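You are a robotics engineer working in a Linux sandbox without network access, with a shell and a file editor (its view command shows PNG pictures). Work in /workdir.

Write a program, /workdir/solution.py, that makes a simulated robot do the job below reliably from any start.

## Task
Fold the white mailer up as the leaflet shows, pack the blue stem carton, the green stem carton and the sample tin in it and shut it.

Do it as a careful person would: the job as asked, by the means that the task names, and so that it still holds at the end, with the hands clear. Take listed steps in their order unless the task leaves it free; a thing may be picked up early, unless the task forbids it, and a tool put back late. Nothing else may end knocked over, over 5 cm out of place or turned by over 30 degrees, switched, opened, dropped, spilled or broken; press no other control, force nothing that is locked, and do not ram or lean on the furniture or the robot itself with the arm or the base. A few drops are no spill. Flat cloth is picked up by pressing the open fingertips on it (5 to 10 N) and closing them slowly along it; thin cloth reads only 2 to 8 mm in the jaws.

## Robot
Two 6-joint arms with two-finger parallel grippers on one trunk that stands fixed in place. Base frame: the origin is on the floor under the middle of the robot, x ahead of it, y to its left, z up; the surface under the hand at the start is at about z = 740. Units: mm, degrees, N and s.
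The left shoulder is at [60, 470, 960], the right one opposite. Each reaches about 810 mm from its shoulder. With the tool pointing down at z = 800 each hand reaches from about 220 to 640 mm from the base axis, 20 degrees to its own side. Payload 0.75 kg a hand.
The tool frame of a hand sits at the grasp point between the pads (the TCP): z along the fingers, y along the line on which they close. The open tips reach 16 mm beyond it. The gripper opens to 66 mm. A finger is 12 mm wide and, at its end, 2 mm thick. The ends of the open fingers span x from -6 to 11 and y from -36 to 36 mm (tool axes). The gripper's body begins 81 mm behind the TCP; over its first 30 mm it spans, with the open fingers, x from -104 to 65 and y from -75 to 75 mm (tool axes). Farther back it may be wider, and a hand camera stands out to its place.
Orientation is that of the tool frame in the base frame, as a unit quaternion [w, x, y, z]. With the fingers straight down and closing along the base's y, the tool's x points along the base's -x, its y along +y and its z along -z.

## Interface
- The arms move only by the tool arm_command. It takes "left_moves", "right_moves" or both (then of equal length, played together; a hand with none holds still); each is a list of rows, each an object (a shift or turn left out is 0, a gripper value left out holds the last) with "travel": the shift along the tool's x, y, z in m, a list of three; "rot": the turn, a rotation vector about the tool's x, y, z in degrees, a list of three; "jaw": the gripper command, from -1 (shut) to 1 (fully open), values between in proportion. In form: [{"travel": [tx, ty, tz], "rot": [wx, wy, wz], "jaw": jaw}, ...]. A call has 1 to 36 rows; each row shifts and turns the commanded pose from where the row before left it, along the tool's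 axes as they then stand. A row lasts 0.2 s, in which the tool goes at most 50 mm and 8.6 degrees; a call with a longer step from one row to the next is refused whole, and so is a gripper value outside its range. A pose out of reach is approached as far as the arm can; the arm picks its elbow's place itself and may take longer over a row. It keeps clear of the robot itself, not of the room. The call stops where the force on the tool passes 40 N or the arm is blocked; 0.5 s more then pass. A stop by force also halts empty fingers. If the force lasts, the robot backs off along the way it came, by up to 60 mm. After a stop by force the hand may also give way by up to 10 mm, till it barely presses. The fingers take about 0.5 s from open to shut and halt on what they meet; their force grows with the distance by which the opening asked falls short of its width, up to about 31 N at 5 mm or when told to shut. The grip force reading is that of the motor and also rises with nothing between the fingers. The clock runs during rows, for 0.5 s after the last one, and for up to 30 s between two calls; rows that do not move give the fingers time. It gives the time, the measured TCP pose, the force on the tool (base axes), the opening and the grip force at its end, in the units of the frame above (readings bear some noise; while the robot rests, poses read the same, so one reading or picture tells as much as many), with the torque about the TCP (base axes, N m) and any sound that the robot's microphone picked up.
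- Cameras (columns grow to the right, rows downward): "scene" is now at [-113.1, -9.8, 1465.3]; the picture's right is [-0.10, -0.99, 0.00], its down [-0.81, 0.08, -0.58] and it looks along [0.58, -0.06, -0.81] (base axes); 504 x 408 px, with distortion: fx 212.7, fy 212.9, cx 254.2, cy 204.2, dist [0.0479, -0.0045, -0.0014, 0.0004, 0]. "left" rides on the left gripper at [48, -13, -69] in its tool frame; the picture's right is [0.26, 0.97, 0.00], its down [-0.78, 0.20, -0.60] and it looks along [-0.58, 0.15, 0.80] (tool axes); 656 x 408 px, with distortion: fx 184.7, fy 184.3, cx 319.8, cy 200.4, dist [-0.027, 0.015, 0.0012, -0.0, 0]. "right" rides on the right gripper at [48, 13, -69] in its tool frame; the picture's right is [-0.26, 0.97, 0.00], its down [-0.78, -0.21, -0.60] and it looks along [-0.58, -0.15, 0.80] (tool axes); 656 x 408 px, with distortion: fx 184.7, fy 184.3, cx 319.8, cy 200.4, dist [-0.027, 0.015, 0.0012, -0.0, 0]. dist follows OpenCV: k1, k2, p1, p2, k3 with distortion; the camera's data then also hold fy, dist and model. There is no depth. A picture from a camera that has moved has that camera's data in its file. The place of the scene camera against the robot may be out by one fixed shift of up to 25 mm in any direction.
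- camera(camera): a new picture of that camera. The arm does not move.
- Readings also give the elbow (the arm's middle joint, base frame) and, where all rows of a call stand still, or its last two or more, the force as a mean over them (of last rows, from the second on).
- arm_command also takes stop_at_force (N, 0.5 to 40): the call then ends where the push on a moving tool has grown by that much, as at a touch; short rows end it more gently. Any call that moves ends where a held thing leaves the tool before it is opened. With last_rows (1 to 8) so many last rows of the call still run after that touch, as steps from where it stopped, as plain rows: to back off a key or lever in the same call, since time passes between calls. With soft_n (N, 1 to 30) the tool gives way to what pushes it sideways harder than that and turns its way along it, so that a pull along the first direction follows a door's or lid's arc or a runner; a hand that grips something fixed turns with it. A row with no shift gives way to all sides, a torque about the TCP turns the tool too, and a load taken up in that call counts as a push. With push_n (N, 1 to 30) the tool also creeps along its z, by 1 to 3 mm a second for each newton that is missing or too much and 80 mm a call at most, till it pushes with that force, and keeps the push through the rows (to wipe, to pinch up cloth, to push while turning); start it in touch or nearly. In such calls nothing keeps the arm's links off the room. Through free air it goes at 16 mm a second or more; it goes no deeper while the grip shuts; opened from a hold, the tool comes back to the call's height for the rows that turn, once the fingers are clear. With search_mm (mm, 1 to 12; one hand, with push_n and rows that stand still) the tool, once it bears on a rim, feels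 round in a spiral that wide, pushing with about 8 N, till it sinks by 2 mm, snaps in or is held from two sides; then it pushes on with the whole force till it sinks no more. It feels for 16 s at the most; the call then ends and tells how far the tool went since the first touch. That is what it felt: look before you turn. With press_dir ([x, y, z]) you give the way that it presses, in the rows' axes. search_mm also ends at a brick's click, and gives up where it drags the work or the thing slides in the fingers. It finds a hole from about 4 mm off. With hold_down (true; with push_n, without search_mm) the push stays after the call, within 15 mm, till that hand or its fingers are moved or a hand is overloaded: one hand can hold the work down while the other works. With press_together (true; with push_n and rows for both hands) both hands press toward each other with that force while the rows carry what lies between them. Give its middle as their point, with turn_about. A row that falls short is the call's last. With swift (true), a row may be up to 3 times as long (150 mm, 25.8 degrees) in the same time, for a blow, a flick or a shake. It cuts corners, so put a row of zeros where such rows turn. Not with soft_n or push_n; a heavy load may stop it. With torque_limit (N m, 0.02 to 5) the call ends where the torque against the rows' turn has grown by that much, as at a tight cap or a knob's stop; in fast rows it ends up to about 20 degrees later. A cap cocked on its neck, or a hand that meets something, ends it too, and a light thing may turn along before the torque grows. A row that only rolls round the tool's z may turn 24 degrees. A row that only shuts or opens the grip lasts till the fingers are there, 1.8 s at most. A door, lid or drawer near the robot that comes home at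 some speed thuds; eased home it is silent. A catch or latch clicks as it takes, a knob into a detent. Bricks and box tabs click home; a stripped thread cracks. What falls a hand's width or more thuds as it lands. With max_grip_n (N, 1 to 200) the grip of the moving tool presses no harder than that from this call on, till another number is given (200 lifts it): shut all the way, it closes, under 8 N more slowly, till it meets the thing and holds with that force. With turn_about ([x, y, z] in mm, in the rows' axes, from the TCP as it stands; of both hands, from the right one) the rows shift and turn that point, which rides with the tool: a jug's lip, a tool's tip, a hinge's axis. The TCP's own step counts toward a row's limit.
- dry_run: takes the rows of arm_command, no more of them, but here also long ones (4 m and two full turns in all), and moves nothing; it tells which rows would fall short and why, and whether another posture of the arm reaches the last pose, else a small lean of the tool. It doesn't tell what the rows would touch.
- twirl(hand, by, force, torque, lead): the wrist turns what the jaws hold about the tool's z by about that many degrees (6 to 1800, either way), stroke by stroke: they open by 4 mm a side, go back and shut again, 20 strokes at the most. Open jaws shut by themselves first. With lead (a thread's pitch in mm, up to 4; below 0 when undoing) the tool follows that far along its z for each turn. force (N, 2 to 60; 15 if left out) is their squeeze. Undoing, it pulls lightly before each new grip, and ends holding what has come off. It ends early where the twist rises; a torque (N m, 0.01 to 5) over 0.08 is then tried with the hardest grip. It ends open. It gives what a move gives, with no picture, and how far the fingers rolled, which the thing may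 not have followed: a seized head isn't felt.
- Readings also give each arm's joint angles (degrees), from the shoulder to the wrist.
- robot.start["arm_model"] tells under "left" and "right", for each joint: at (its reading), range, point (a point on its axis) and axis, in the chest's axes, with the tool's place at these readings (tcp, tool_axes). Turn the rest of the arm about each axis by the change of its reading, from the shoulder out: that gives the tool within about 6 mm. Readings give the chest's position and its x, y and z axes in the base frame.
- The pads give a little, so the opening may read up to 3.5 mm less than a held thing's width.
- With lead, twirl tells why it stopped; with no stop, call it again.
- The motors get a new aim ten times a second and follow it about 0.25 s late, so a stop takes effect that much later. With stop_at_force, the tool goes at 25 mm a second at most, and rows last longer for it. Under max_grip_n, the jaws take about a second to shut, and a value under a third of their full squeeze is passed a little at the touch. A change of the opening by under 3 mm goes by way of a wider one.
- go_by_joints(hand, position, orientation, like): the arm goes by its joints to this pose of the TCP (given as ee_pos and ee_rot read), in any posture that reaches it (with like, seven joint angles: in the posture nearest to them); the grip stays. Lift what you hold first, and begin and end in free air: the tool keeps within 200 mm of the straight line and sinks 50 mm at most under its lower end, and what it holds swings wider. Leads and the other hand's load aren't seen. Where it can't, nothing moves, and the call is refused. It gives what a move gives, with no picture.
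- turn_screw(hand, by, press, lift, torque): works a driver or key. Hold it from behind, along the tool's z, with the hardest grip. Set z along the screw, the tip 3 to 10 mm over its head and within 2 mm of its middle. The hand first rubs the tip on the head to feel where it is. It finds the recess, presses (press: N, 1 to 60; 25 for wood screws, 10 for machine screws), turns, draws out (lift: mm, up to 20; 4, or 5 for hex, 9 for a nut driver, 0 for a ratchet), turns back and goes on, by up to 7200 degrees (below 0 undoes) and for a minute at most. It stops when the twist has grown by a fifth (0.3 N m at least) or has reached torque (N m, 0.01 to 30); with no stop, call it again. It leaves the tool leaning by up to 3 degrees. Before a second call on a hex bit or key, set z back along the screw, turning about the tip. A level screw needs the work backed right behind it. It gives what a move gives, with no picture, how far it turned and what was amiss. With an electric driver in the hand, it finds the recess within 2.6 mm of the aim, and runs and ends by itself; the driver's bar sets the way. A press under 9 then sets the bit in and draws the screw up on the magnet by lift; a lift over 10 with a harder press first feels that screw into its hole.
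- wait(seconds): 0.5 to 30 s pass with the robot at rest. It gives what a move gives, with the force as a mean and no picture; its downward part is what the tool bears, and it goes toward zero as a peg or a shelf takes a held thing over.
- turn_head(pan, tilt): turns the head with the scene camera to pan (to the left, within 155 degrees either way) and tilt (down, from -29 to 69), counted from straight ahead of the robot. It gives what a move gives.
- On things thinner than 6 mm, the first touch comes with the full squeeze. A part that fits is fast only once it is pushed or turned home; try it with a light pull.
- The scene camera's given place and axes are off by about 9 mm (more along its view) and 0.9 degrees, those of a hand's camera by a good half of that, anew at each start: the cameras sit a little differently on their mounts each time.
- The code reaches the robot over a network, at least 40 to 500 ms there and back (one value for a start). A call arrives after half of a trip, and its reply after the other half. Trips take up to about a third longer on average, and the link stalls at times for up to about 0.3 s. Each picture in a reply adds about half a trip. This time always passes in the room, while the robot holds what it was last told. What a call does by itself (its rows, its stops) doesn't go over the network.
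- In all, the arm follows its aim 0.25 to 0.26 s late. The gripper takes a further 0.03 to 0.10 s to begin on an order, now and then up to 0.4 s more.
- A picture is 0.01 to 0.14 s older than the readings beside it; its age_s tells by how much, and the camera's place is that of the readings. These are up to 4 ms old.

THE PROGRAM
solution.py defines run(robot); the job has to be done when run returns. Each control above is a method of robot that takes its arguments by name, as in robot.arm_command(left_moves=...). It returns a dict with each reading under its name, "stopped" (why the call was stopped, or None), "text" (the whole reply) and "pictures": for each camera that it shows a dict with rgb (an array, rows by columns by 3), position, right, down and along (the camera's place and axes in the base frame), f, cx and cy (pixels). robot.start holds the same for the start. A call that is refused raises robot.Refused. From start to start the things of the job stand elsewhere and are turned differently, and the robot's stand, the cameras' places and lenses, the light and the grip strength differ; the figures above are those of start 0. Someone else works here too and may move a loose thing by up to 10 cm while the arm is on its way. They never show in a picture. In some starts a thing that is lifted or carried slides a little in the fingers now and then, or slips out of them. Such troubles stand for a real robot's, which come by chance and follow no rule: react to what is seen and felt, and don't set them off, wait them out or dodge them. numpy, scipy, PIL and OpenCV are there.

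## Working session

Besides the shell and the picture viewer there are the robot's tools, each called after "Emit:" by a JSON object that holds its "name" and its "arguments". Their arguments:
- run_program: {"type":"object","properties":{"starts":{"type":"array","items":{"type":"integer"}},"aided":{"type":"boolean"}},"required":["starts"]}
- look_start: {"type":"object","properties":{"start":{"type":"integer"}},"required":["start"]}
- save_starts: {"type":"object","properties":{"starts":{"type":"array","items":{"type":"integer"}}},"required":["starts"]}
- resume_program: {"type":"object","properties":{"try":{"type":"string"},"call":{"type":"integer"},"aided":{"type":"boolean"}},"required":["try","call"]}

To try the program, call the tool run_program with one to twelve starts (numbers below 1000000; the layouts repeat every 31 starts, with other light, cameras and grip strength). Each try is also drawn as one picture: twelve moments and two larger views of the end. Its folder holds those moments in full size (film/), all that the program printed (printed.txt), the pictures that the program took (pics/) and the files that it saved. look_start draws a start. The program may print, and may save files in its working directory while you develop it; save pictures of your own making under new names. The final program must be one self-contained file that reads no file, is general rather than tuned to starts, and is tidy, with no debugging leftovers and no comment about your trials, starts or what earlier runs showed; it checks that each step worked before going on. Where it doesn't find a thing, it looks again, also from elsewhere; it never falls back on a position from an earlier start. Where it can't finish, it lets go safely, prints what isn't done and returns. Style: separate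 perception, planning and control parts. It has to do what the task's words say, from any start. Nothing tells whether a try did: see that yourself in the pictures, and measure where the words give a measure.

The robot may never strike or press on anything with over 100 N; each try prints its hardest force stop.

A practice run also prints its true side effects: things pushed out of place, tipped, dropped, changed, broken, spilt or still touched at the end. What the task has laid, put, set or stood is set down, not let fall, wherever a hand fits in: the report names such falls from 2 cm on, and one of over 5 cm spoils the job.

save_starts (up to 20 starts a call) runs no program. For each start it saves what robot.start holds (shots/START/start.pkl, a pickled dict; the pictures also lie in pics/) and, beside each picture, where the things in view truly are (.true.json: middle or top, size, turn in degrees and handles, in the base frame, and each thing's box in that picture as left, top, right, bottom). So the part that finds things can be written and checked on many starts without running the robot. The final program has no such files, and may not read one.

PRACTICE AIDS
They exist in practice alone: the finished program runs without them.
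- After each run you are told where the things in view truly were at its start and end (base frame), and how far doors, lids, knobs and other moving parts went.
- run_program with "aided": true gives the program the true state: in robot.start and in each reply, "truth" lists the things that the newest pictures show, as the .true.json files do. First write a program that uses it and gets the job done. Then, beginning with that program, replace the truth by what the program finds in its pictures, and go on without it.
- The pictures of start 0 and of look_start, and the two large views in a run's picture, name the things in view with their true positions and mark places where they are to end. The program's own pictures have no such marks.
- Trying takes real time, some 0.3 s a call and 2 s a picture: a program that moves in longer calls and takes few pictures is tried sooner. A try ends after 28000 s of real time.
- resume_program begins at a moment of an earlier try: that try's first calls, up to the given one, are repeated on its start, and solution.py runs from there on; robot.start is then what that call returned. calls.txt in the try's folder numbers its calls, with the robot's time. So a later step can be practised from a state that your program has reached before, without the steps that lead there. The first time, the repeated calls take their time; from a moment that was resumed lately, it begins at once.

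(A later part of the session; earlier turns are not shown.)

```bash
cd /workdir && cat src/60_workplace.py
```

```text
# ======================================================================
# The job: looking, moving about and holding
# ======================================================================


class Workplace:
    """The robot's hands and cameras, and what it knows of the mailer and the things."""

    def __init__(self, robot):
        self.robot = robot
        self.hands = Hands(robot)
        self.mailer = None
        self.things = things_to_pack()
        self.holds = dict.fromkeys(HANDS)
        self.scene_step = np.zeros(6)

    # ---- looking

    def view(self, camera, spread=(0.5, 0.15)):
        picture = self.robot.camera(camera=camera)["pictures"][camera]
        if camera == "scene":
            view = View(picture, nudged(reported_camera(picture), self.scene_step), spread)
        else:
            view = View(picture, self.hands[camera].model.camera(self.hands[camera].joints), spread)
        for hand, arm in self.hands.arms.items():
            blocks = arm.model.blocks(arm.joints, arm.opening)
            view.hide(blocks[:4] if hand == camera else blocks)
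        return view

    def sight_flat_blank(self):
        for pan, tilt in ((-10, 52), (5, 60), (-25, 45)):
            self.hands.take(self.robot.turn_head(pan=pan, tilt=tilt))
            scene = self.view("scene", (9, 0.9))
            fit = find_flat_blank(scene)
            if fit.agreement > 0.7:
                return scene, fit.mailer
        raise StepFailed("the flat mailer is not to be seen")

    def survey(self, hand, calibration):
        """Look at the blank from all round with one hand's camera; tell how often it was seen well."""
        arm, views, seen = self.hands[hand], [], 0
        for target in survey_poses(arm.model, calibration.mailer):
            self.hands.swing(hand, [arm.goal, arm.model.posture(target)])
            views.append(self.view(hand, (10, 6 if seen < 3 else 2)))
            fit = locate_camera(views[-1], calibration.mailer)
            if fit.agreement > 0.85 and fit.found.sum() > 100:
                calibration.add_sighting(hand, arm.joints, fit)
                calibration.solve()
                seen += 1
        calibration.add_mount(hand, *locate_fingers(views, arm.model.camera_mount, arm.opening))
        self.hands.swing(hand, [arm.goal, arm.model.posture(parking_pose(hand))])
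        return seen

    def calibrate(self):
        """Learn the errors of the arms and the cameras from the flat blank."""
        for hand in HANDS:
            self.hands.restart_at(hand, parking_pose(hand))
        for _ in range(3):
            scene, blank = self.sight_flat_blank()
            calibration = Calibration({hand: self.hands[hand].model for hand in HANDS}, blank)
            seen = [self.survey(hand, calibration) for hand in ("right", "left")]
            if min(seen) >= 6 and distance(self.sight_flat_blank()[1].frame, blank.frame) < 4 and calibration.solve().max() < 2:
                self.mailer = calibration.mailer
                self.scene_step = difference(locate_camera(scene, self.mailer).cameras[0], scene.reported)
                return
        raise StepFailed("the cameras do not agree on where the mailer lies")

    def look(self, *cameras, expect=None):
        """Bring the mailer's model up to date; `expect` gives the least, likely and greatest angle of changed creases."""
        expect = expect or {}
        guess = self.mailer.changed({name: likely for name, (_, likely, _) in expect.items()})
        ranges = {name: (least, greatest) for name, (least, _, greatest) in expect.items()}
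        views = {camera: self.view(camera) for camera in cameras}
        fit = refit_mailer(list(views.values()), guess, ranges)
        if fit.agreement < 0.6:
            views = [views.get(camera) or self.view(camera) for camera in ("scene", *HANDS)]
            fits = [refit_mailer(views, start, ranges) for start in (guess, search_mailer(views[0], guess, ranges))]
            fit = max(fits, key=lambda each: each.agreement)
        if fit.agreement < 0.45:
            raise StepFailed("the mailer does not look as it should")
        self.mailer = fit.mailer.changed({name: guess[name] for name in CREASES if not fit.confirms(name)})
        return fit

    def inspect(self, hand, expect):
        """See what a hand has done, from a second place too if the first crease named does not show."""
        self.hands.grip(hand, FULL_OPENING)
        if not self.look(hand, "scene", expect=expect).confirms(next(iter(expect))):
            self.approach(hand, viewpoint(self.mailer, hand), FULL_OPENING)
            self.look(*HANDS, "scene", expect=expect)

    def blocks(self, but=None):
        return [thing.block() for thing in self.things if thing is not but and thing.place is not None]

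    def spot(self, hand, thing, around, floor):
        """Look for a thing near a point with a hand's camera."""
        place = find_thing(self.view(hand), thing, around - 150, around + 150, floor, 1.0)
        thing.place = thing.place if place is None else place
        return place is not None

    def search(self, thing):
        """Look for a thing all over the table: with the scene camera, then with the hands' cameras."""
        self.park()
        thing.place = find_thing(self.view("scene"), thing, *TABLE_CORNERS, TABLE_Z, 2.0)
        for x, y in ((self.mailer["x"], self.mailer["y"]), (340, -350), (520, -330), (520, -150), (340, 150), (520, 150)):
            if thing.place is None:
                point = np.array((x, y, TABLE_Z))
                hand = self.nearest_hand(point)
                place = pose(point + 110 * UP, turn(UP * bearing(point - self.hands[hand].model.shoulder)))
                self.approach(hand, grasp_pose(self.hands[hand].model, place), FULL_OPENING)
                self.spot(hand, thing, point, TABLE_Z)
                self.park()
        if thing.place is None:
            raise StepFailed(f"the {thing.name} is not to be seen")

    # ---- moving about

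    def nearest_hand(self, point):
        return min(HANDS, key=lambda hand: np.linalg.norm(point - self.hands[hand].model.shoulder))

    def withdraw(self, hand, height):
        here = self.hands[hand].goal_pose
        self.hands.move(hand, shifted(here, 10 * UP), pace=SLOW)
        self.hands.move(hand, shifted(here, max(11, TABLE_Z + height - here[2, 3]) * UP), pace=25)

    def back_off(self, hand, length):
        self.hands.move(hand, backed(self.hands[hand].goal_pose, length))

    def approach(self, hand, target, opening):
        """Go to a pose in free air, round whatever stands in the way."""
        self.let_go(hand)
        arm, frame = self.hands[hand], self.mailer.frame
        here, aside = arm.goal_pose, SIDE[hand] * frame[:3, 0]
        beside = frame @ pose((SIDE[hand] * 240, -30, 170), leaning(hand, 10, 0, 250))
        shifts = [60 * UP, 80 * aside + 40 * UP, 140 * UP, 170 * aside + 60 * UP]
        detours = [[shifted(here, shift), shifted(target, shift)] for shift in shifts] + [[beside]]
        detours += [[shifted(here, shift), beside] + last for shift in shifts for last in ([], [shifted(target, 70 * UP)])]
        surroundings = Surroundings(arm, self.hands[OTHER[hand]], self.mailer, self.blocks())
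        self.hands.swing(hand, surroundings.route(target, opening, detours), opening)

    def line_up(self, hand, plan, height, opening):
        """Go above a pose that `plan` lays out on the mailer, and make sure that the mailer is still there."""
        for _ in range(3):
            target = plan()
            self.approach(hand, shifted(target, height * UP), opening)
            self.look(*[hand] + ["scene"] * (opening < FULL_OPENING))
            if distance(plan(), target) < 8:
                return plan()
        raise StepFailed("the mailer does not stay in its place")

    def park(self, *hands):
        for hand in hands or sorted(HANDS, key=lambda hand: self.holds[hand] is not None):
            if distance(self.hands[hand].goal_pose, parking_pose(hand)) > 20:
                self.approach(hand, parking_pose(hand), FULL_OPENING)

    # ---- holding the mailer

    def is_holding(self, hand, hold):
        arm = self.hands[hand]
        return self.holds[hand] == hold and distance(arm.pose, arm.goal_pose) < 8 and abs((arm.pose - arm.goal_pose)[2, 3]) < 4.5

    def let_go(self, hand):
        hold, self.holds[hand] = self.holds[hand], None
        if hold == "front wall":
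            self.hands.lean_on(hand, np.zeros(3))
            self.hands.close_gently(hand, 24)
            right, back, _ = self.mailer.frame[:3, :3].T
            self.hands.move(hand, nudged(self.hands[hand].goal_pose, np.r_[4 * back + 35 * UP, 16 * right]))
        if hold is not None:
            self.withdraw(hand, 115)

    def hold_down(self, hand, spot, lean, opening=40, height=110):
        """Press the card on the table with both fingertips."""
        if not self.is_holding(hand, spot):
            target = self.line_up(hand, lambda: pressing(self.mailer, hand, spot, leaning(hand, *lean), opening), height, opening)
            self.holds[hand] = spot
            self.hands.move(hand, shifted(target, 8 * UP), pace=25)
            self.hands.move(hand, target, pace=3, push=-18 * UP)

    def hold_by_side(self, hand, spot=(81.5, -18), lean=(28, 0, 180), opening=48):
        """Press the mailer on the table by the top of a finished side wall."""
        def plan():
            return shifted(pressing(self.mailer, hand, spot, leaning(hand, *lean), opening), (WALL - 0.5) * UP)

        for _ in range(3):
            if self.is_holding(hand, spot):
                return
            target = self.line_up(hand, plan, 40, opening)
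            self.holds[hand] = spot
            self.hands.move(hand, shifted(target, 7 * UP))
            self.hands.settle(hand)
            self.hands.move(hand, target, pace=2)
            self.hands.lean_on(hand, -3 * SIDE[hand] * self.mailer.frame[:3, 0] - 25 * UP)
        if not self.is_holding(hand, spot):
            raise StepFailed(f"the {hand} hand slips off the side wall")

    def hold_by_front(self, hand):
        """Clamp the front wall and press the floor behind it on the table."""
        if not self.is_holding(hand, "front wall"):
            self.line_up(hand, lambda: astride_front(self.mailer, hand, WALL), 25, 34)
            above, halfway, target = (astride_front(self.mailer, hand, height) for height in (WALL + 8, 38, 0))
            self.holds[hand] = "front wall"
            self.hands.move(hand, above)
            self.hands.settle(hand, 2, 1)
            self.hands.move(hand, halfway, shifted(target, 6 * UP), pace=8, opening=[30, 20])
            self.hands.settle(hand)
            self.hands.close_gently(hand, 5)
            self.hands.move(hand, target, pace=2)
            self.hands.lean_on(hand, -22 * UP)
            self.hands.grip(hand, 0)
        if not self.is_holding(hand, "front wall"):
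            raise StepFailed(f"the {hand} hand did not get down astride the front wall")

    def brace(self, hand):
        """Let the holding hand lean against a push from the other side."""
        arm = self.hands[hand]
        self.hands.move(hand, arm.goal_pose, push=arm.push * UP - 3 * SIDE[hand] * self.mailer.frame[:3, 0])

    # ---- working the card

    def push_round(self, stroke, first, last, pace=4.0):
        angles = angles_between(first, last)
        self.hands.move(stroke.hand, *map(stroke.pose, angles), pace=pace, push=list(map(stroke.force, angles)))

    def ease_off(self, stroke, first, last):
        self.hands.move(stroke.hand, *map(stroke.pose, angles_between(first, last)), pace=6)

    def crease(self, stroke, lead, farthest, slack):
        """Fold a panel far enough and long enough for it to keep part of the fold."""
        first = self.mailer[stroke.name]
        start = stroke.pose(first + stroke.face * lead)
        self.approach(stroke.hand, backed(start, 65), 0)
        self.hands.move(stroke.hand, start)
        self.push_round(stroke, first, farthest)
        self.hands.rest(SETTING_TIME)
        self.ease_off(stroke, farthest, slack)
        self.back_off(stroke.hand, 80)

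    def lift_edge(self, hand, name, spot, angle, press):
        """Carry the free edge of a flat panel upward on the pad of a finger that presses against it."""
        def beside():
            return edge_path(self.mailer, name, spot, rotation, [self.mailer[name]], -3, FULL_OPENING)[0]

        rotation = leaning(hand, 12.4, 0, 270)
        start = self.line_up(hand, beside, 80, FULL_OPENING)
        self.hands.move(hand, shifted(start, 8 * UP), pace=20)
        self.hands.move(hand, start, pace=2.5, push=-2 * UP)
        opening = FULL_OPENING - 2 * (press + 3)
        self.hands.close_gently(hand, opening)
        angles = angles_between(self.mailer[name] + 5, angle)
        self.hands.move(hand, *edge_path(self.mailer, name, spot, rotation, angles, press, opening), pace=2, push=UP)
        self.hands.grip(hand, FULL_OPENING)

    # ---- handling the things

    def pick_up(self, thing):
        """Take hold of a thing; give the hand that holds it."""
        for _ in range(5):
            if thing.place is None:
                self.search(thing)
            hand = self.nearest_hand(thing.place[:3, 3])
            arm = self.hands[hand]
            expected = facing_away(thing, arm.model.shoulder, self.blocks(thing))
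            self.approach(hand, shifted(grasp_pose(arm.model, expected), 90 * UP), FULL_OPENING)
            if not self.spot(hand, thing, expected[:3, 3], expected[2, 3]):
                thing.place = None
            elif distance(thing.place, expected) < 25:
                thing.place = facing_away(thing, arm.model.shoulder, self.blocks(thing))
                grasp = grasp_pose(arm.model, thing.place)
                self.hands.move(hand, shifted(grasp, (thing.height + 8) * UP), opening=thing.width + 22)
                self.hands.settle(hand, 2)
                self.hands.move(hand, grasp, pace=SLOW)
                if distance(arm.pose, grasp) < 7:
                    self.hands.settle(hand, 1.5, 1)
                    self.hands.grip(hand, 0, max_grip_n=15)
                    if self.has_hold_of(hand, thing):
                        return hand
                self.release(hand, thing.width + 22)
        raise StepFailed(f"the {thing.name} could not be picked up")

    def has_hold_of(self, hand, thing):
        return abs(self.hands[hand].opening - thing.width) < 5

    def release(self, hand, opening):
        self.hands.grip(hand, opening, max_grip_n=200)
        self.withdraw(hand, 100)

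    def carry(self, hand, thing, plan, opening):
        """Carry the held thing to the place that `plan` gives, set it down and see where it lies."""
        model = self.hands[hand].model
        grip = inverse(thing.place) @ grasp_pose(model, thing.place)
        planned = plan()
        place = handier_way_round(model, thing.place, planned, grip)
        path, thing.place = carrying_path(self.mailer, hand, thing.place, place), None
        for part in (path[:1], path[1:4], path[4:]):
            if part and self.has_hold_of(hand, thing):
                self.hands.move(hand, *[each @ grip for each in part], pace=16)
        if not self.has_hold_of(hand, thing):
            self.release(hand, FULL_OPENING)
            return
        self.look("scene")
        if distance(plan(), planned) > 4:
            above, place = [plan() @ inverse(planned) @ each for each in (path[-1], place)]
            self.hands.move(hand, above @ grip)
        self.hands.settle(hand, 1.5, 2)
        self.hands.move(hand, shifted(place @ grip, 7 * UP), pace=10)
        self.hands.move(hand, shifted(place @ grip, -2 * UP), pace=2.5, push=-UP)
        self.release(hand, opening)
        self.hands.grip(hand, FULL_OPENING)
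        self.spot(hand, thing, place[:3, 3], place[2, 3])
```

```bash
cd /workdir && cat src/40_control.py src/20_arm.py src/57_table.py
```

```text
# ======================================================================
# Control: soft arms that follow paths of the true fingertips
# ======================================================================

JOINT_STIFFNESS = np.array([4.0, 4.6, 4.0, 0.8, 1.5, 0.5])  # N m per degree
FINEST_STEP = np.array([0.06, 0.1, 0.15, 0.3, 0.25, 0.5])  # degrees
TRIM_RANGE = np.array([10.0, 20.0, 5.0, 2.0, 2.0, 2.0])  # degrees of travel over which a trim fades
FINEST_JAW_STEP = 3.2
ROWS_PER_CALL = 36
FAST, STEADY, SLOW = 36.0, 12.0, 5.0  # mm per row


def reported_tool(reply, hand):
    w, x, y, z = reply[f"{hand}_ee_rot"]
    return pose(reply[f"{hand}_ee_pos"], Rotation.from_quat((x, y, z, w)).as_matrix())


def jaw_command(opening):
    return float(np.clip(2 * opening / FULL_OPENING - 1, -1, 1))


class Arm:
    """One arm's readings and commands; it aims ahead of the sag and friction of its joints."""

    def __init__(self, hand, start):
        self.name = hand
        shoulder = np.add(start["chest position"], start["arm_model"][hand]["point"][1])
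        mount = inverse(reported_tool(start, hand) @ TOOL_TO_TIP) @ reported_camera(start["pictures"][hand])
        self.model = ArmModel(shoulder, mount)
        self.mirror = np.sign(start["arm_model"][hand]["axis"][0][2])
        # How far each joint rests beyond its aim after it went down (first row) or up.
        self.lag_table = np.array([(0.18, 0.0, 0.55, 0.4, 0.45, 0.3), (-0.18, 0.5, -0.3, -0.2, -0.15, -0.3)])
        self.lag_samples = []
        self.in_step = True  # whether the robot's commanded pose is known to be the aim
        self.read(start)
        self.restart()

    def read(self, reply):
        waist, shoulder, _, elbow, roll, pitch, twist = reply[f"{self.name}_joint angles"]
        joints = np.array([waist * self.mirror, shoulder, elbow - 90, roll * self.mirror, pitch, twist * self.mirror])
        hand, jacobian = self.model.jacobian(joints, 0 * self.model.errors)
        miss = difference(reported_tool(reply, self.name) @ TOOL_TO_TIP, hand)
        self.joints = joints + np.linalg.solve(jacobian.T @ jacobian + 4 * np.eye(6), jacobian.T @ miss)
        self.opening = reply[f"{self.name}_grip_width"]

    def restart(self):
        self.aim, self.goal = self.joints.copy(), self.joints.copy()
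        self.way, self.push, self.trim = np.zeros(6), np.zeros(3), np.zeros((2, 6))

    @property
    def pose(self):
        return self.model.hand(self.joints)

    @property
    def goal_pose(self):
        return self.model.hand(self.goal)

    def lifting_lag(self, joints):
        return np.array([0, 0.25 * self.model.weight_torques(joints)[1], 0, 0, 0, 0])

    def learn_lag(self):
        """Refine the lag table after a move through free air."""
        lag = self.joints - self.aim - self.lifting_lag(self.joints) * (self.way < 0)
        self.lag_samples = self.lag_samples or [self.lag_table.copy()] * 2
        self.lag_samples.append(np.where([self.way < -0.99, self.way > 0.99], lag, np.nan))
        middle = np.nanmedian(self.lag_samples, 0)
        self.lag_table = np.nanmean(np.clip(self.lag_samples, middle - 0.5, middle + 0.5), 0)

    def correction(self):
        """The command row that takes out what the last move through free air has missed."""
        wanted = self.goal
        jacobian = self.model.jacobian(wanted)[1] * np.repeat((1.0, 0.5), 3)[:, None]
        miss = np.linalg.solve(jacobian.T @ jacobian + 2 * np.eye(6), jacobian.T @ jacobian @ (self.joints - wanted))
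        self.trim += np.where([self.way < -0.99, self.way > 0.99], miss, 0)
        self.goal = np.where(np.abs(miss) > FINEST_STEP, wanted + miss, wanted)
        return self.row_to(self.aim_for(wanted, self.push))

    def aim_for(self, joints, push):
        """The aim that brings the arm to these joints while it pushes with a force."""
        self.way = np.clip(self.way + (joints - self.goal) / 0.08, -1, 1)
        self.trim *= np.exp(-np.abs(joints - self.goal) / TRIM_RANGE)
        down, up = self.lag_table + self.trim + (self.lifting_lag(joints), np.zeros(6))
        lag = (up + down) / 2 + self.way * (up - down) / 2
        torques = self.model.jacobian(joints)[1][:3].T @ push / RAD / 1000
        self.goal, self.push = joints, push
        return np.clip(joints - lag + torques / JOINT_STIFFNESS, *JOINT_RANGE.T)

    def rows_needed(self, aim):
        step = difference(self.model.tool_as_read(aim), self.model.tool_as_read(self.aim))
        return int(max(np.linalg.norm(step[:3]) / 46, np.linalg.norm(step[3:]) / 8)) + 1

    def row_to(self, aim):
        """A command row, with the aim that it ends at."""
        step = inverse(self.model.tool_as_read(self.aim)) @ self.model.tool_as_read(aim)
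        self.aim = aim
        return {"travel": (step[:3, 3] / 1000).tolist(), "rot": turn_vector(step[:3, :3]).tolist()}, aim

    def still_row(self, **orders):
        return orders, self.aim


class Hands:
    """Moves one hand or both along straight lines between poses."""

    def __init__(self, robot):
        self.robot = robot
        self.arms = {hand: Arm(hand, robot.start) for hand in HANDS}
        self.clicks = 0

    def __getitem__(self, hand):
        return self.arms[hand]

    def take(self, reply):
        for arm in self.arms.values():
            arm.read(reply)
        self.clicks += "".join(re.findall(r"heard: .*", reply["text"])).count("click")
        return reply

    def send(self, rows, **options):
        """Play rows for one hand or both.

        Card that slides out of the jaws stops the rows, and so may a jolt at a
        hand that only holds the work down; neither is a reason to give up.
        """
        done, count, jolts = 0, len(next(iter(rows.values()))), 0
        while done < count:
            moves = {f"{hand}_moves": [row for row, _ in part[done:done + ROWS_PER_CALL]] for hand, part in rows.items()}
            reply = self.take(self.robot.arm_command(**moves, **options))
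            stopped = reply["stopped"]
            if stopped and "held thing" not in stopped:
                jolts += 1
                holders = [arm for hand, arm in self.arms.items() if hand not in rows and f"{hand} hand" in stopped and arm.push.any()]
                if not holders or jolts > 2:
                    self.stand_still()
                    raise StepFailed("a hand met more force than it may")
                holders[0].aim = holders[0].aim_for(holders[0].goal, 0.8 * holders[0].push)
            row = re.search(r"row (\d+)", stopped or "")
            done = min(count, done + (int(row[1]) if row else ROWS_PER_CALL))
            if stopped or "out of reach" in reply["text"]:
                aims = {hand: self[hand].aim for hand in HANDS if stopped and hand not in rows}
                self.aim_at({**aims, **{hand: part[done - 1][1] for hand, part in rows.items()}})

    def stand_still(self):
        for arm in self.arms.values():
            arm.restart()
            arm.aim = arm.aim_for(arm.joints, np.zeros(3))
        self.aim_at({hand: arm.aim for hand, arm in self.arms.items()})

    def aim_at(self, aims):
        """Absolute commands, which make the commanded poses known again."""
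        for _ in range(3):
            if all(self.go_by_joints(self[hand], aim) for hand, aim in aims.items()):
                return
        for hand in aims:
            self[hand].in_step = False

    def go_by_joints(self, arm, aim):
        tool = arm.model.tool_as_read(aim)
        x, y, z, w = Rotation.from_matrix(tool[:3, :3]).as_quat().tolist()
        waist, shoulder, elbow, roll, pitch, twist = (aim * (arm.mirror, 1, 1, arm.mirror, 1, arm.mirror)).tolist()
        try:
            return not self.take(self.robot.go_by_joints(hand=arm.name, position=tool[:3, 3].tolist(), orientation=[w, x, y, z],
                                                         like=[waist, shoulder, 0, elbow + 90, roll, pitch, twist]))["stopped"]
        except self.robot.Refused:
            arm.in_step = False
            return True

    def play(self, joint_paths, pushes=None, opening=None, **options):
        """Lead the hands through their lists of joints, with one opening or with one for each step."""
        rows = {hand: [] for hand in joint_paths}
        steps = list(zip(*joint_paths.values()))
        openings, ordered = np.broadcast_to(np.array(opening, float), len(steps)), np.inf
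        for index, together in enumerate(steps):
            push = np.zeros(3) if pushes is None else pushes[index]
            aims = {hand: self[hand].aim_for(joints, push) for hand, joints in zip(rows, together)}
            count = max(self[hand].rows_needed(aim) for hand, aim in aims.items())
            for hand, aim in aims.items():
                rows[hand] += map(self[hand].row_to, np.linspace(self[hand].aim, aim, count + 1)[1:])
            if abs(openings[index] - ordered) > FINEST_JAW_STEP:
                ordered = openings[index]
                for hand in rows:
                    rows[hand][-count][0]["jaw"] = jaw_command(ordered)
        self.send(rows, **options)

    def follow(self, paths, pace=STEADY, push=(0, 0, 0), opening=None, **options):
        """Lead the hands through their lists of poses; push and opening are given once or for each pose."""
        joint_paths = {hand: [self[hand].goal] for hand in paths}
        waypoints = list(zip(*paths.values()))
        first = self[next(iter(paths))]
        pushes, arrivals = [first.push], [0]
        for targets, force in zip(waypoints, np.broadcast_to(push, (len(waypoints), 3))):
            starts = [self[hand].model.hand(joint_paths[hand][-1]) for hand in paths]
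            steps = [difference(target, start) for target, start in zip(targets, starts)]
            count = int(max(max(np.linalg.norm(step[:3]) / pace, np.linalg.norm(step[3:]) / 4.5) for step in steps)) + 1
            pushes += [pushes[-1] + (force - pushes[-1]) * min(1, index / min(count, 3)) for index in range(1, count + 1)]
            arrivals.append(arrivals[-1] + count)
            for hand, start, step in zip(paths, starts, steps):
                for index in range(1, count + 1):
                    joints = self[hand].model.solve(nudged(start, step * index / count), joint_paths[hand][-1])
                    if joints is None or ArmModel.margin(joints) < -1:
                        raise StepFailed(f"the {hand} hand cannot reach that far")
                    joint_paths[hand].append(joints)
        if np.ndim(opening):
            opening = np.interp(np.arange(1, len(pushes)), arrivals, np.r_[first.opening, opening])
        self.play({hand: path[1:] for hand, path in joint_paths.items()}, pushes[1:], opening, **options)

    def move(self, hand, *poses, **options):
        self.follow({hand: poses}, **options)

    def swing(self, hand, route, opening=None):
        """Go through free air by way of the given postures."""
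        arm = self[hand]
        self.play({hand: arm.model.joint_path(route, 28.0, 5.5)[1:] + [route[-1]] * 2}, opening=opening)
        if arm.in_step:
            arm.learn_lag()
        else:
            arm.in_step = True
            self.aim_at({hand: arm.aim})

    def settle(self, hand, tolerance=1.0, tries=3):
        """Correct a hand in free air until its fingertips are where they were sent."""
        arm = self[hand]
        for _ in range(tries):
            if np.linalg.norm(difference(arm.pose, arm.goal_pose)[:3]) > tolerance:
                self.send({hand: [arm.correction(), arm.still_row()]})

    def lean_on(self, hand, force):
        """Press with a steady force where the hand stands.  At rest the joints' friction fades."""
        arm = self[hand]
        arm.way, arm.trim = 0 * arm.way, 0 * arm.trim
        self.play({hand: [arm.goal] * 5}, np.linspace(arm.push, force, 4)[[1, 2, 3, 3, 3]])

    def restart_at(self, hand, target):
        arm = self[hand]
        joints = arm.model.posture(target)
        way = np.sign(joints - arm.joints)
        self.aim_at({hand: joints})
        arm.restart()
        arm.aim, arm.way = joints, way

    def rest(self, seconds=0.5):
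        self.take(self.robot.wait(seconds=seconds))

    def grip(self, hand, opening, **options):
        self.send({hand: [self[hand].still_row(jaw=jaw_command(opening)), self[hand].still_row()]}, **options)

    def close_gently(self, hand, opening):
        openings = np.linspace(self[hand].opening, opening, max(2, int(abs(self[hand].opening - opening) / 3.5) + 1))
        self.send({hand: [self[hand].still_row(jaw=jaw_command(value), travel=[0, 0, 1e-6]) for value in openings[1:]]})
# ======================================================================
# Models: the arms
# ======================================================================
# A hand's pose is that of its tool frame moved to the middle of the fingertips.

JOINT_AXES = np.array([UP, Y_AXIS, Y_AXIS, X_AXIS, Y_AXIS, X_AXIS])
LINKS = np.array([(0, 0, 0), (59.55, 0, 300), (200, 0, 0), (100, 0, 0), (69.74, 0, 0), (130, 0, 0)], float)
JOINT_RANGE = np.array([(-170, 170), (-100, 69), (-78, 86), (-170, 170), (-102, 123), (-172, 172)], float)
FLANGE_TO_TOOL = turn(Y_AXIS * 90)
TOOL_TO_TIP = pose((3.0, 0.0, 16.0))
FULL_OPENING = 66.0

FINGER_WEDGE = np.array([(x * half, y, z) for half, ys, z in ((4.9, (0, 1.5), 0), (18, (0, 22), -55))
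                         for x in (-1, 1) for y in ys], float)
FINGER_ROOT = cuboid((-18, 26), (0, 29), (-97, -52))
HAND_BODY = [cuboid((-26, 32), (-75, 75), (-128, -97)), cuboid((-25, 25), (-30, 30), (-216, -128)),
             cuboid((-107, -25), (-24, 24), (-145, -97)), cuboid((35, 62), (-28, 28), (-112, -80))]


def finger_blocks(opening):
    """Convex blocks of both fingers, in the hand's frame."""
    return [(block + (0, opening / 2, 0)) * (1, side, 1)
            for block in (FINGER_WEDGE, FINGER_ROOT) for side in (-1, 1)]


class ArmModel:
    """Kinematics of one arm, as its motors read it and as it truly is."""

    # Joint offsets, shift and lean of the base, link lengths, shift and turn of the camera.
    ERROR_SPREAD = np.array([1.5, 1.5, 1.5, 3, 1.5, 1.5, 3, 3, 3, .5, .5, 1, 1, 5, 5, 5, .5, .5, .5])

    def __init__(self, shoulder, camera_mount):
        self.shoulder = np.array(shoulder, float)
        self.camera_mount = camera_mount
        self.errors = np.zeros(len(self.ERROR_SPREAD))

    def chain(self, joints, errors=None):
        """The hand's pose, and a point on each joint's axis with the axis."""
        errors = self.errors if errors is None else errors
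        point, rotation = self.shoulder + errors[6:9], turn((errors[9], errors[10], 0))
        stretch = (1, 1 + errors[11] / 306, 1 + errors[12] / 200, 1, 1, 1)
        points, axes = [], []
        for axis, link, angle, scale in zip(JOINT_AXES, LINKS, joints + errors[:6], stretch):
            points.append(point)
            axes.append(rotation @ axis)
            rotation = rotation @ turn(axis * angle)
            point = point + rotation @ link * scale
        return pose(point, rotation @ FLANGE_TO_TOOL) @ TOOL_TO_TIP, np.array(points), np.array(axes)

    def hand(self, joints, errors=None):
        return self.chain(joints, errors)[0]

    def tool_as_read(self, joints):
        return self.hand(joints, 0 * self.errors) @ inverse(TOOL_TO_TIP)

    def mount(self, errors=None):
        return nudged(self.camera_mount, (self.errors if errors is None else errors)[13:])

    def camera(self, joints, errors=None):
        return self.hand(joints, errors) @ self.mount(errors)

    def jacobian(self, joints, errors=None):
        hand, points, axes = self.chain(joints, errors)
        return hand, np.r_[np.cross(axes, hand[:3, 3] - points).T * RAD, axes.T]

    def solve(self, target, joints, errors=None):
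        """Joints near the given ones that put the hand at the target, or None."""
        for _ in range(40):
            hand, jacobian = self.jacobian(joints, errors)
            miss = difference(target, hand)
            if np.abs(miss).max() < 0.01:
                return joints
            step = np.linalg.solve(jacobian.T @ jacobian + 1e-4 * np.eye(6), jacobian.T @ miss)
            joints = joints + step * min(1, 20 / np.abs(step).max())
        return None

    def posture(self, target):
        """The elbow-up joints for a hand pose, or None where it is out of reach."""
        flange = target[:3, :3] @ FLANGE_TO_TOOL.T
        wrist = (target @ inverse(TOOL_TO_TIP))[:3, 3] - flange @ LINKS[4:].sum(0) - self.shoulder
        upper, fore, span = np.linalg.norm(LINKS[1]), LINKS[2:4, 0].sum(), np.linalg.norm(wrist)
        if not 150 < span < upper + fore:
            return None
        rise = np.arcsin(wrist[2] / span)
        upper_rise = rise + np.arccos((upper ** 2 + span ** 2 - fore ** 2) / (2 * upper * span))
        fore_rise = rise - np.arccos((fore ** 2 + span ** 2 - upper ** 2) / (2 * fore * span))
        waist = np.arctan2(wrist[1], wrist[0]) / RAD
        shoulder = (np.arctan2(LINKS[1, 2], LINKS[1, 0]) - upper_rise) / RAD
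        rest = (turn(UP * waist) @ turn(-Y_AXIS * fore_rise / RAD)).T @ flange
        wrist_joints = np.array([np.arctan2(rest[1, 0], -rest[2, 0]), np.arccos(np.clip(rest[0, 0], -1, 1)),
                                 np.arctan2(rest[0, 1], rest[0, 2])]) / RAD
        if abs(wrist_joints[0]) > 115:
            wrist_joints = wrapped(wrist_joints * (1, -1, 1) + (180, 0, 180))
        joints = self.solve(target, np.r_[waist, shoulder, -fore_rise / RAD - shoulder, wrist_joints] - self.errors[:6])
        return joints if joints is not None and self.margin(joints) >= 0 else None

    @staticmethod
    def margin(joints):
        """How far the joints are from the ends of their ranges."""
        return min((joints - JOINT_RANGE[:, 0]).min(), (JOINT_RANGE[:, 1] - joints).min())

    def ease(self, target):
        """How far a pose keeps the arm from its joints' ends, from a straight wrist and from full stretch."""
        joints = self.posture(target)
        return -np.inf if joints is None else min(self.margin(joints), abs(joints[4]), joints[2] + 65)

    def joint_path(self, route, shift, angle):
        """Postures along a route on which each joint turns evenly, in steps of at most this shift and angle."""
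        path = [route[0]]
        for start, end in zip(route, route[1:]):
            poses = [self.hand(joints) for joints in np.linspace(start, end, 9)]
            steps = np.array(list(map(difference, poses[1:], poses))).reshape(-1, 2, 3)
            path += list(np.linspace(start, end, int(8 * (np.linalg.norm(steps, axis=2) / (shift, angle)).max()) + 2)[1:])
        return path

    def weight_torques(self, joints):
        """Torque (N m) of the arm's own weight about each joint."""
        hand, points, axes = self.chain(joints)
        masses = [(1, 0.8, 0.3 * points[1] + 0.7 * points[2]), (2, 0.8, (points[2] + points[3]) / 2),
                  (3, 0.32, (points[3] + points[4]) / 2), (4, 0.41, (points[4] + 2 * points[5]) / 3),
                  (5, 0.7, apply(hand, (-21, 0, -108)))]
        torques = np.zeros(6)
        for joint, mass, centre in masses:
            moments = np.cross(centre - points[:joint + 1], -UP * mass * 0.00981)
            torques[:joint + 1] += (moments * axes[:joint + 1]).sum(1)
        return torques

    def blocks(self, joints, opening):
        """Convex blocks of the fingers, the hand and the arm, in the world."""
        hand, points, _ = self.chain(joints)
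        ball = 40 * np.r_[np.eye(3), -np.eye(3), unit(cuboid((-1, 1), (-1, 1), (-1, 1)))]
        limbs = [np.r_[points[2] + ball, points[4] + ball], np.r_[points[1] + 1.8 * ball, points[2] + 1.8 * ball]]
        return [apply(hand, block) for block in finger_blocks(opening) + HAND_BODY] + limbs
# ======================================================================
# Planning: where the blank and the things go
# ======================================================================

HOME = {"x": 383.0, "y": -10.0, "yaw": -90.0}  # where both hands reach all of the blank
HANDS_ROOM = (295.0, 135.0)  # half the size of the space that the hands need beside it
GRASP_HEIGHT, GRASP_LEAN = 5.0, 12.0


def gap_to_blank(mailer, block):
    points = apply(inverse(mailer.frame), filled(block, 5))
    return min(panel.outside_by(points).min() for panel in PANELS.values())


def ways_home(mailer):
    """Sequences of places that lead the blank home: turning as it shifts, earlier, or later."""
    def place(shift, twist):
        shares = {"x": max(shift, twist), "y": shift, "yaw": twist}
        return mailer.changed({name: mailer[name] + share * (HOME[name] - mailer[name]) for name, share in shares.items()})

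    return [[place(np.clip(share - bow * share * (1 - share), 0, 1), np.clip(share + bow * share * (1 - share), 0, 1))
             for share in np.linspace(0, 1, 9)] for bow in (0, 0.7, -0.7, 1.5, -1.5)]


def next_slide(mailer, blocks):
    """The place to slide the blank toward next; it is chosen too far, since the blank lags behind the fingers."""
    way = max(ways_home(mailer), key=lambda way: min([25] + [gap_to_blank(place, block) for place in way[2:] for block in blocks]))
    near = [place for place in way[2:] if distance(place.frame, mailer.frame) < 70 and abs(place["yaw"] - mailer["yaw"]) < 16]
    goal = near[-1] if near else way[1]
    return mailer.changed({name: mailer[name] + 1.12 * (goal[name] - mailer[name]) for name in HOME})


def sliding_pose(mailer, hand, shoulder):
    """A hand's pose with its fingertips on its own side of the flat blank."""
    spots = apply(mailer.frame, np.multiply([(150, 0, 3), (120, 30, 3), (60, 90, 3)], (SIDE[hand], 1, 1)))
    spot = max(spots, key=lambda spot: min(spot[0], STAND_X + 105))
    outward = (spot - shoulder) * (1, 1, 0)
    return pose(spot, attitude(np.interp(np.linalg.norm(outward), (330, 480), (0.1, 0.33)) * unit(outward) - UP, -outward))


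def is_in_the_way(mailer, block):
    x, y, _ = np.abs(apply(inverse(Mailer(HOME).frame), filled(block, 5))).T
    return (((x < HANDS_ROOM[0]) & (y < HANDS_ROOM[1] - 20 * (block[0, 1] > 0))).any()
            or min(gap_to_blank(place, block) for place in ways_home(mailer)[0][(8 if block[0, 1] > 0 else 2):]) < 20)


def waiting_place(mailer, thing, blocks):
    """A place out of the way: on the narrow left end of the table beside the lid, else the nearest free one."""
    if thing.place[1, 3] > HOME["y"]:
        return pose((HOME["x"] + 178, HOME["y"] + 180, TABLE_Z))
    places = [pose(point, thing.place[:3, :3]) for point in cuboid(range(300, 600, 20), range(-480, -310, 20), [TABLE_Z])]
    for place in sorted(places, key=lambda place: distance(place, thing.place)):
        if (not is_in_the_way(mailer, thing.block(shifted(place, 20 * Y_AXIS)))
                and all(cdist(filled(thing.block(place), 4), filled(block, 4)).min() > 40 for block in blocks)):
            return place
    raise StepFailed(f"there is no room for the {thing.name}")


def grasp_pose(model, place):
    """The hand's pose that holds a thing across its width, leaning toward one of its ends."""
    return max((place @ pose(GRASP_HEIGHT * UP, turn(Y_AXIS * lean) @ attitude(-UP, -X_AXIS))
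                for lean in (-GRASP_LEAN, GRASP_LEAN)), key=lambda grasp: min(20, model.ease(grasp)))


def handier_way_round(model, start, place, grip):
    """A place as it is or turned end for end, whichever the hand that holds the thing gets to more easily."""
    return max((place, place @ pose(rotation=turn(UP * 180))),
               key=lambda end: min(25, model.ease(end @ grip)) - abs(difference(end, start)[5]) / 20)


def facing_away(thing, shoulder, blocks):
    """The thing's place with x away from a shoulder; a round thing's is turned to keep the fingers off the others."""
    outward = (thing.place[:3, 3] - shoulder) * (1, 1, 0)
    if thing.colour is not None:
        return thing.place @ pose(rotation=turn(UP * 180 * (thing.place[:3, 0] @ outward < 0)))
    places = [pose(thing.place[:3, 3], turn(UP * (bearing(outward) + angle))) for angle in (0, 25, -25, 50, -50, 75, -75)]
    fingers = cuboid([0], (-40, 40), [0])
    return max(places, key=lambda place: min([25] + [cdist(apply(place, fingers), filled(block, 8)).min() for block in blocks]))


def carrying_path(mailer, hand, start, end):
    """Places of a thing on its way: low over the table, round the lid's wing, and over the side wall where that stands."""
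    def beside(x, y, z, like):
        return pose(apply(mailer.frame, (SIDE[hand] * x, y, z)), like[:3, :3])

    low, high = 30, WALL + 15
    if mailer[f"{hand} outer"] < 45:
        return [shifted(start, low * UP), shifted(end, low * UP)]
    x, y, _ = (inverse(mailer.frame) @ start)[:3, 3] * (SIDE[hand], 1, 1)
    above = shifted(end, (mailer["z"] + high - end[2, 3]) * UP)
    if abs(x) < FLOOR_X:
        return [beside(x, y, high, start), above]
    return [beside(x, y, low, start), beside(max(x, 200), y, low, start), beside(200, 0, low, start),
            beside(175, 0, low, end), beside(160, 0, high, end), above]


def nudging(mailer, hand, point):
    """A hand's pose in the mailer with the ridge on the back of its shut fingers at a point."""
    return mailer.frame @ pose(point - 4 * SIDE[hand] * X_AXIS, turn(X_AXIS * 8) @ leaning(hand, GRASP_LEAN, 0, 0))


def lies_clear_inside(mailer, thing):
    """Whether a thing lies in the mailer and leaves room for the wings and the tuck flap."""
    x, y, _ = apply(inverse(mailer.frame), thing.block()).T
    return np.abs(x).max() < LID_X - 6 and -FLOOR_Y + 16 < y.min() and y.max() < FLOOR_Y + 5
```

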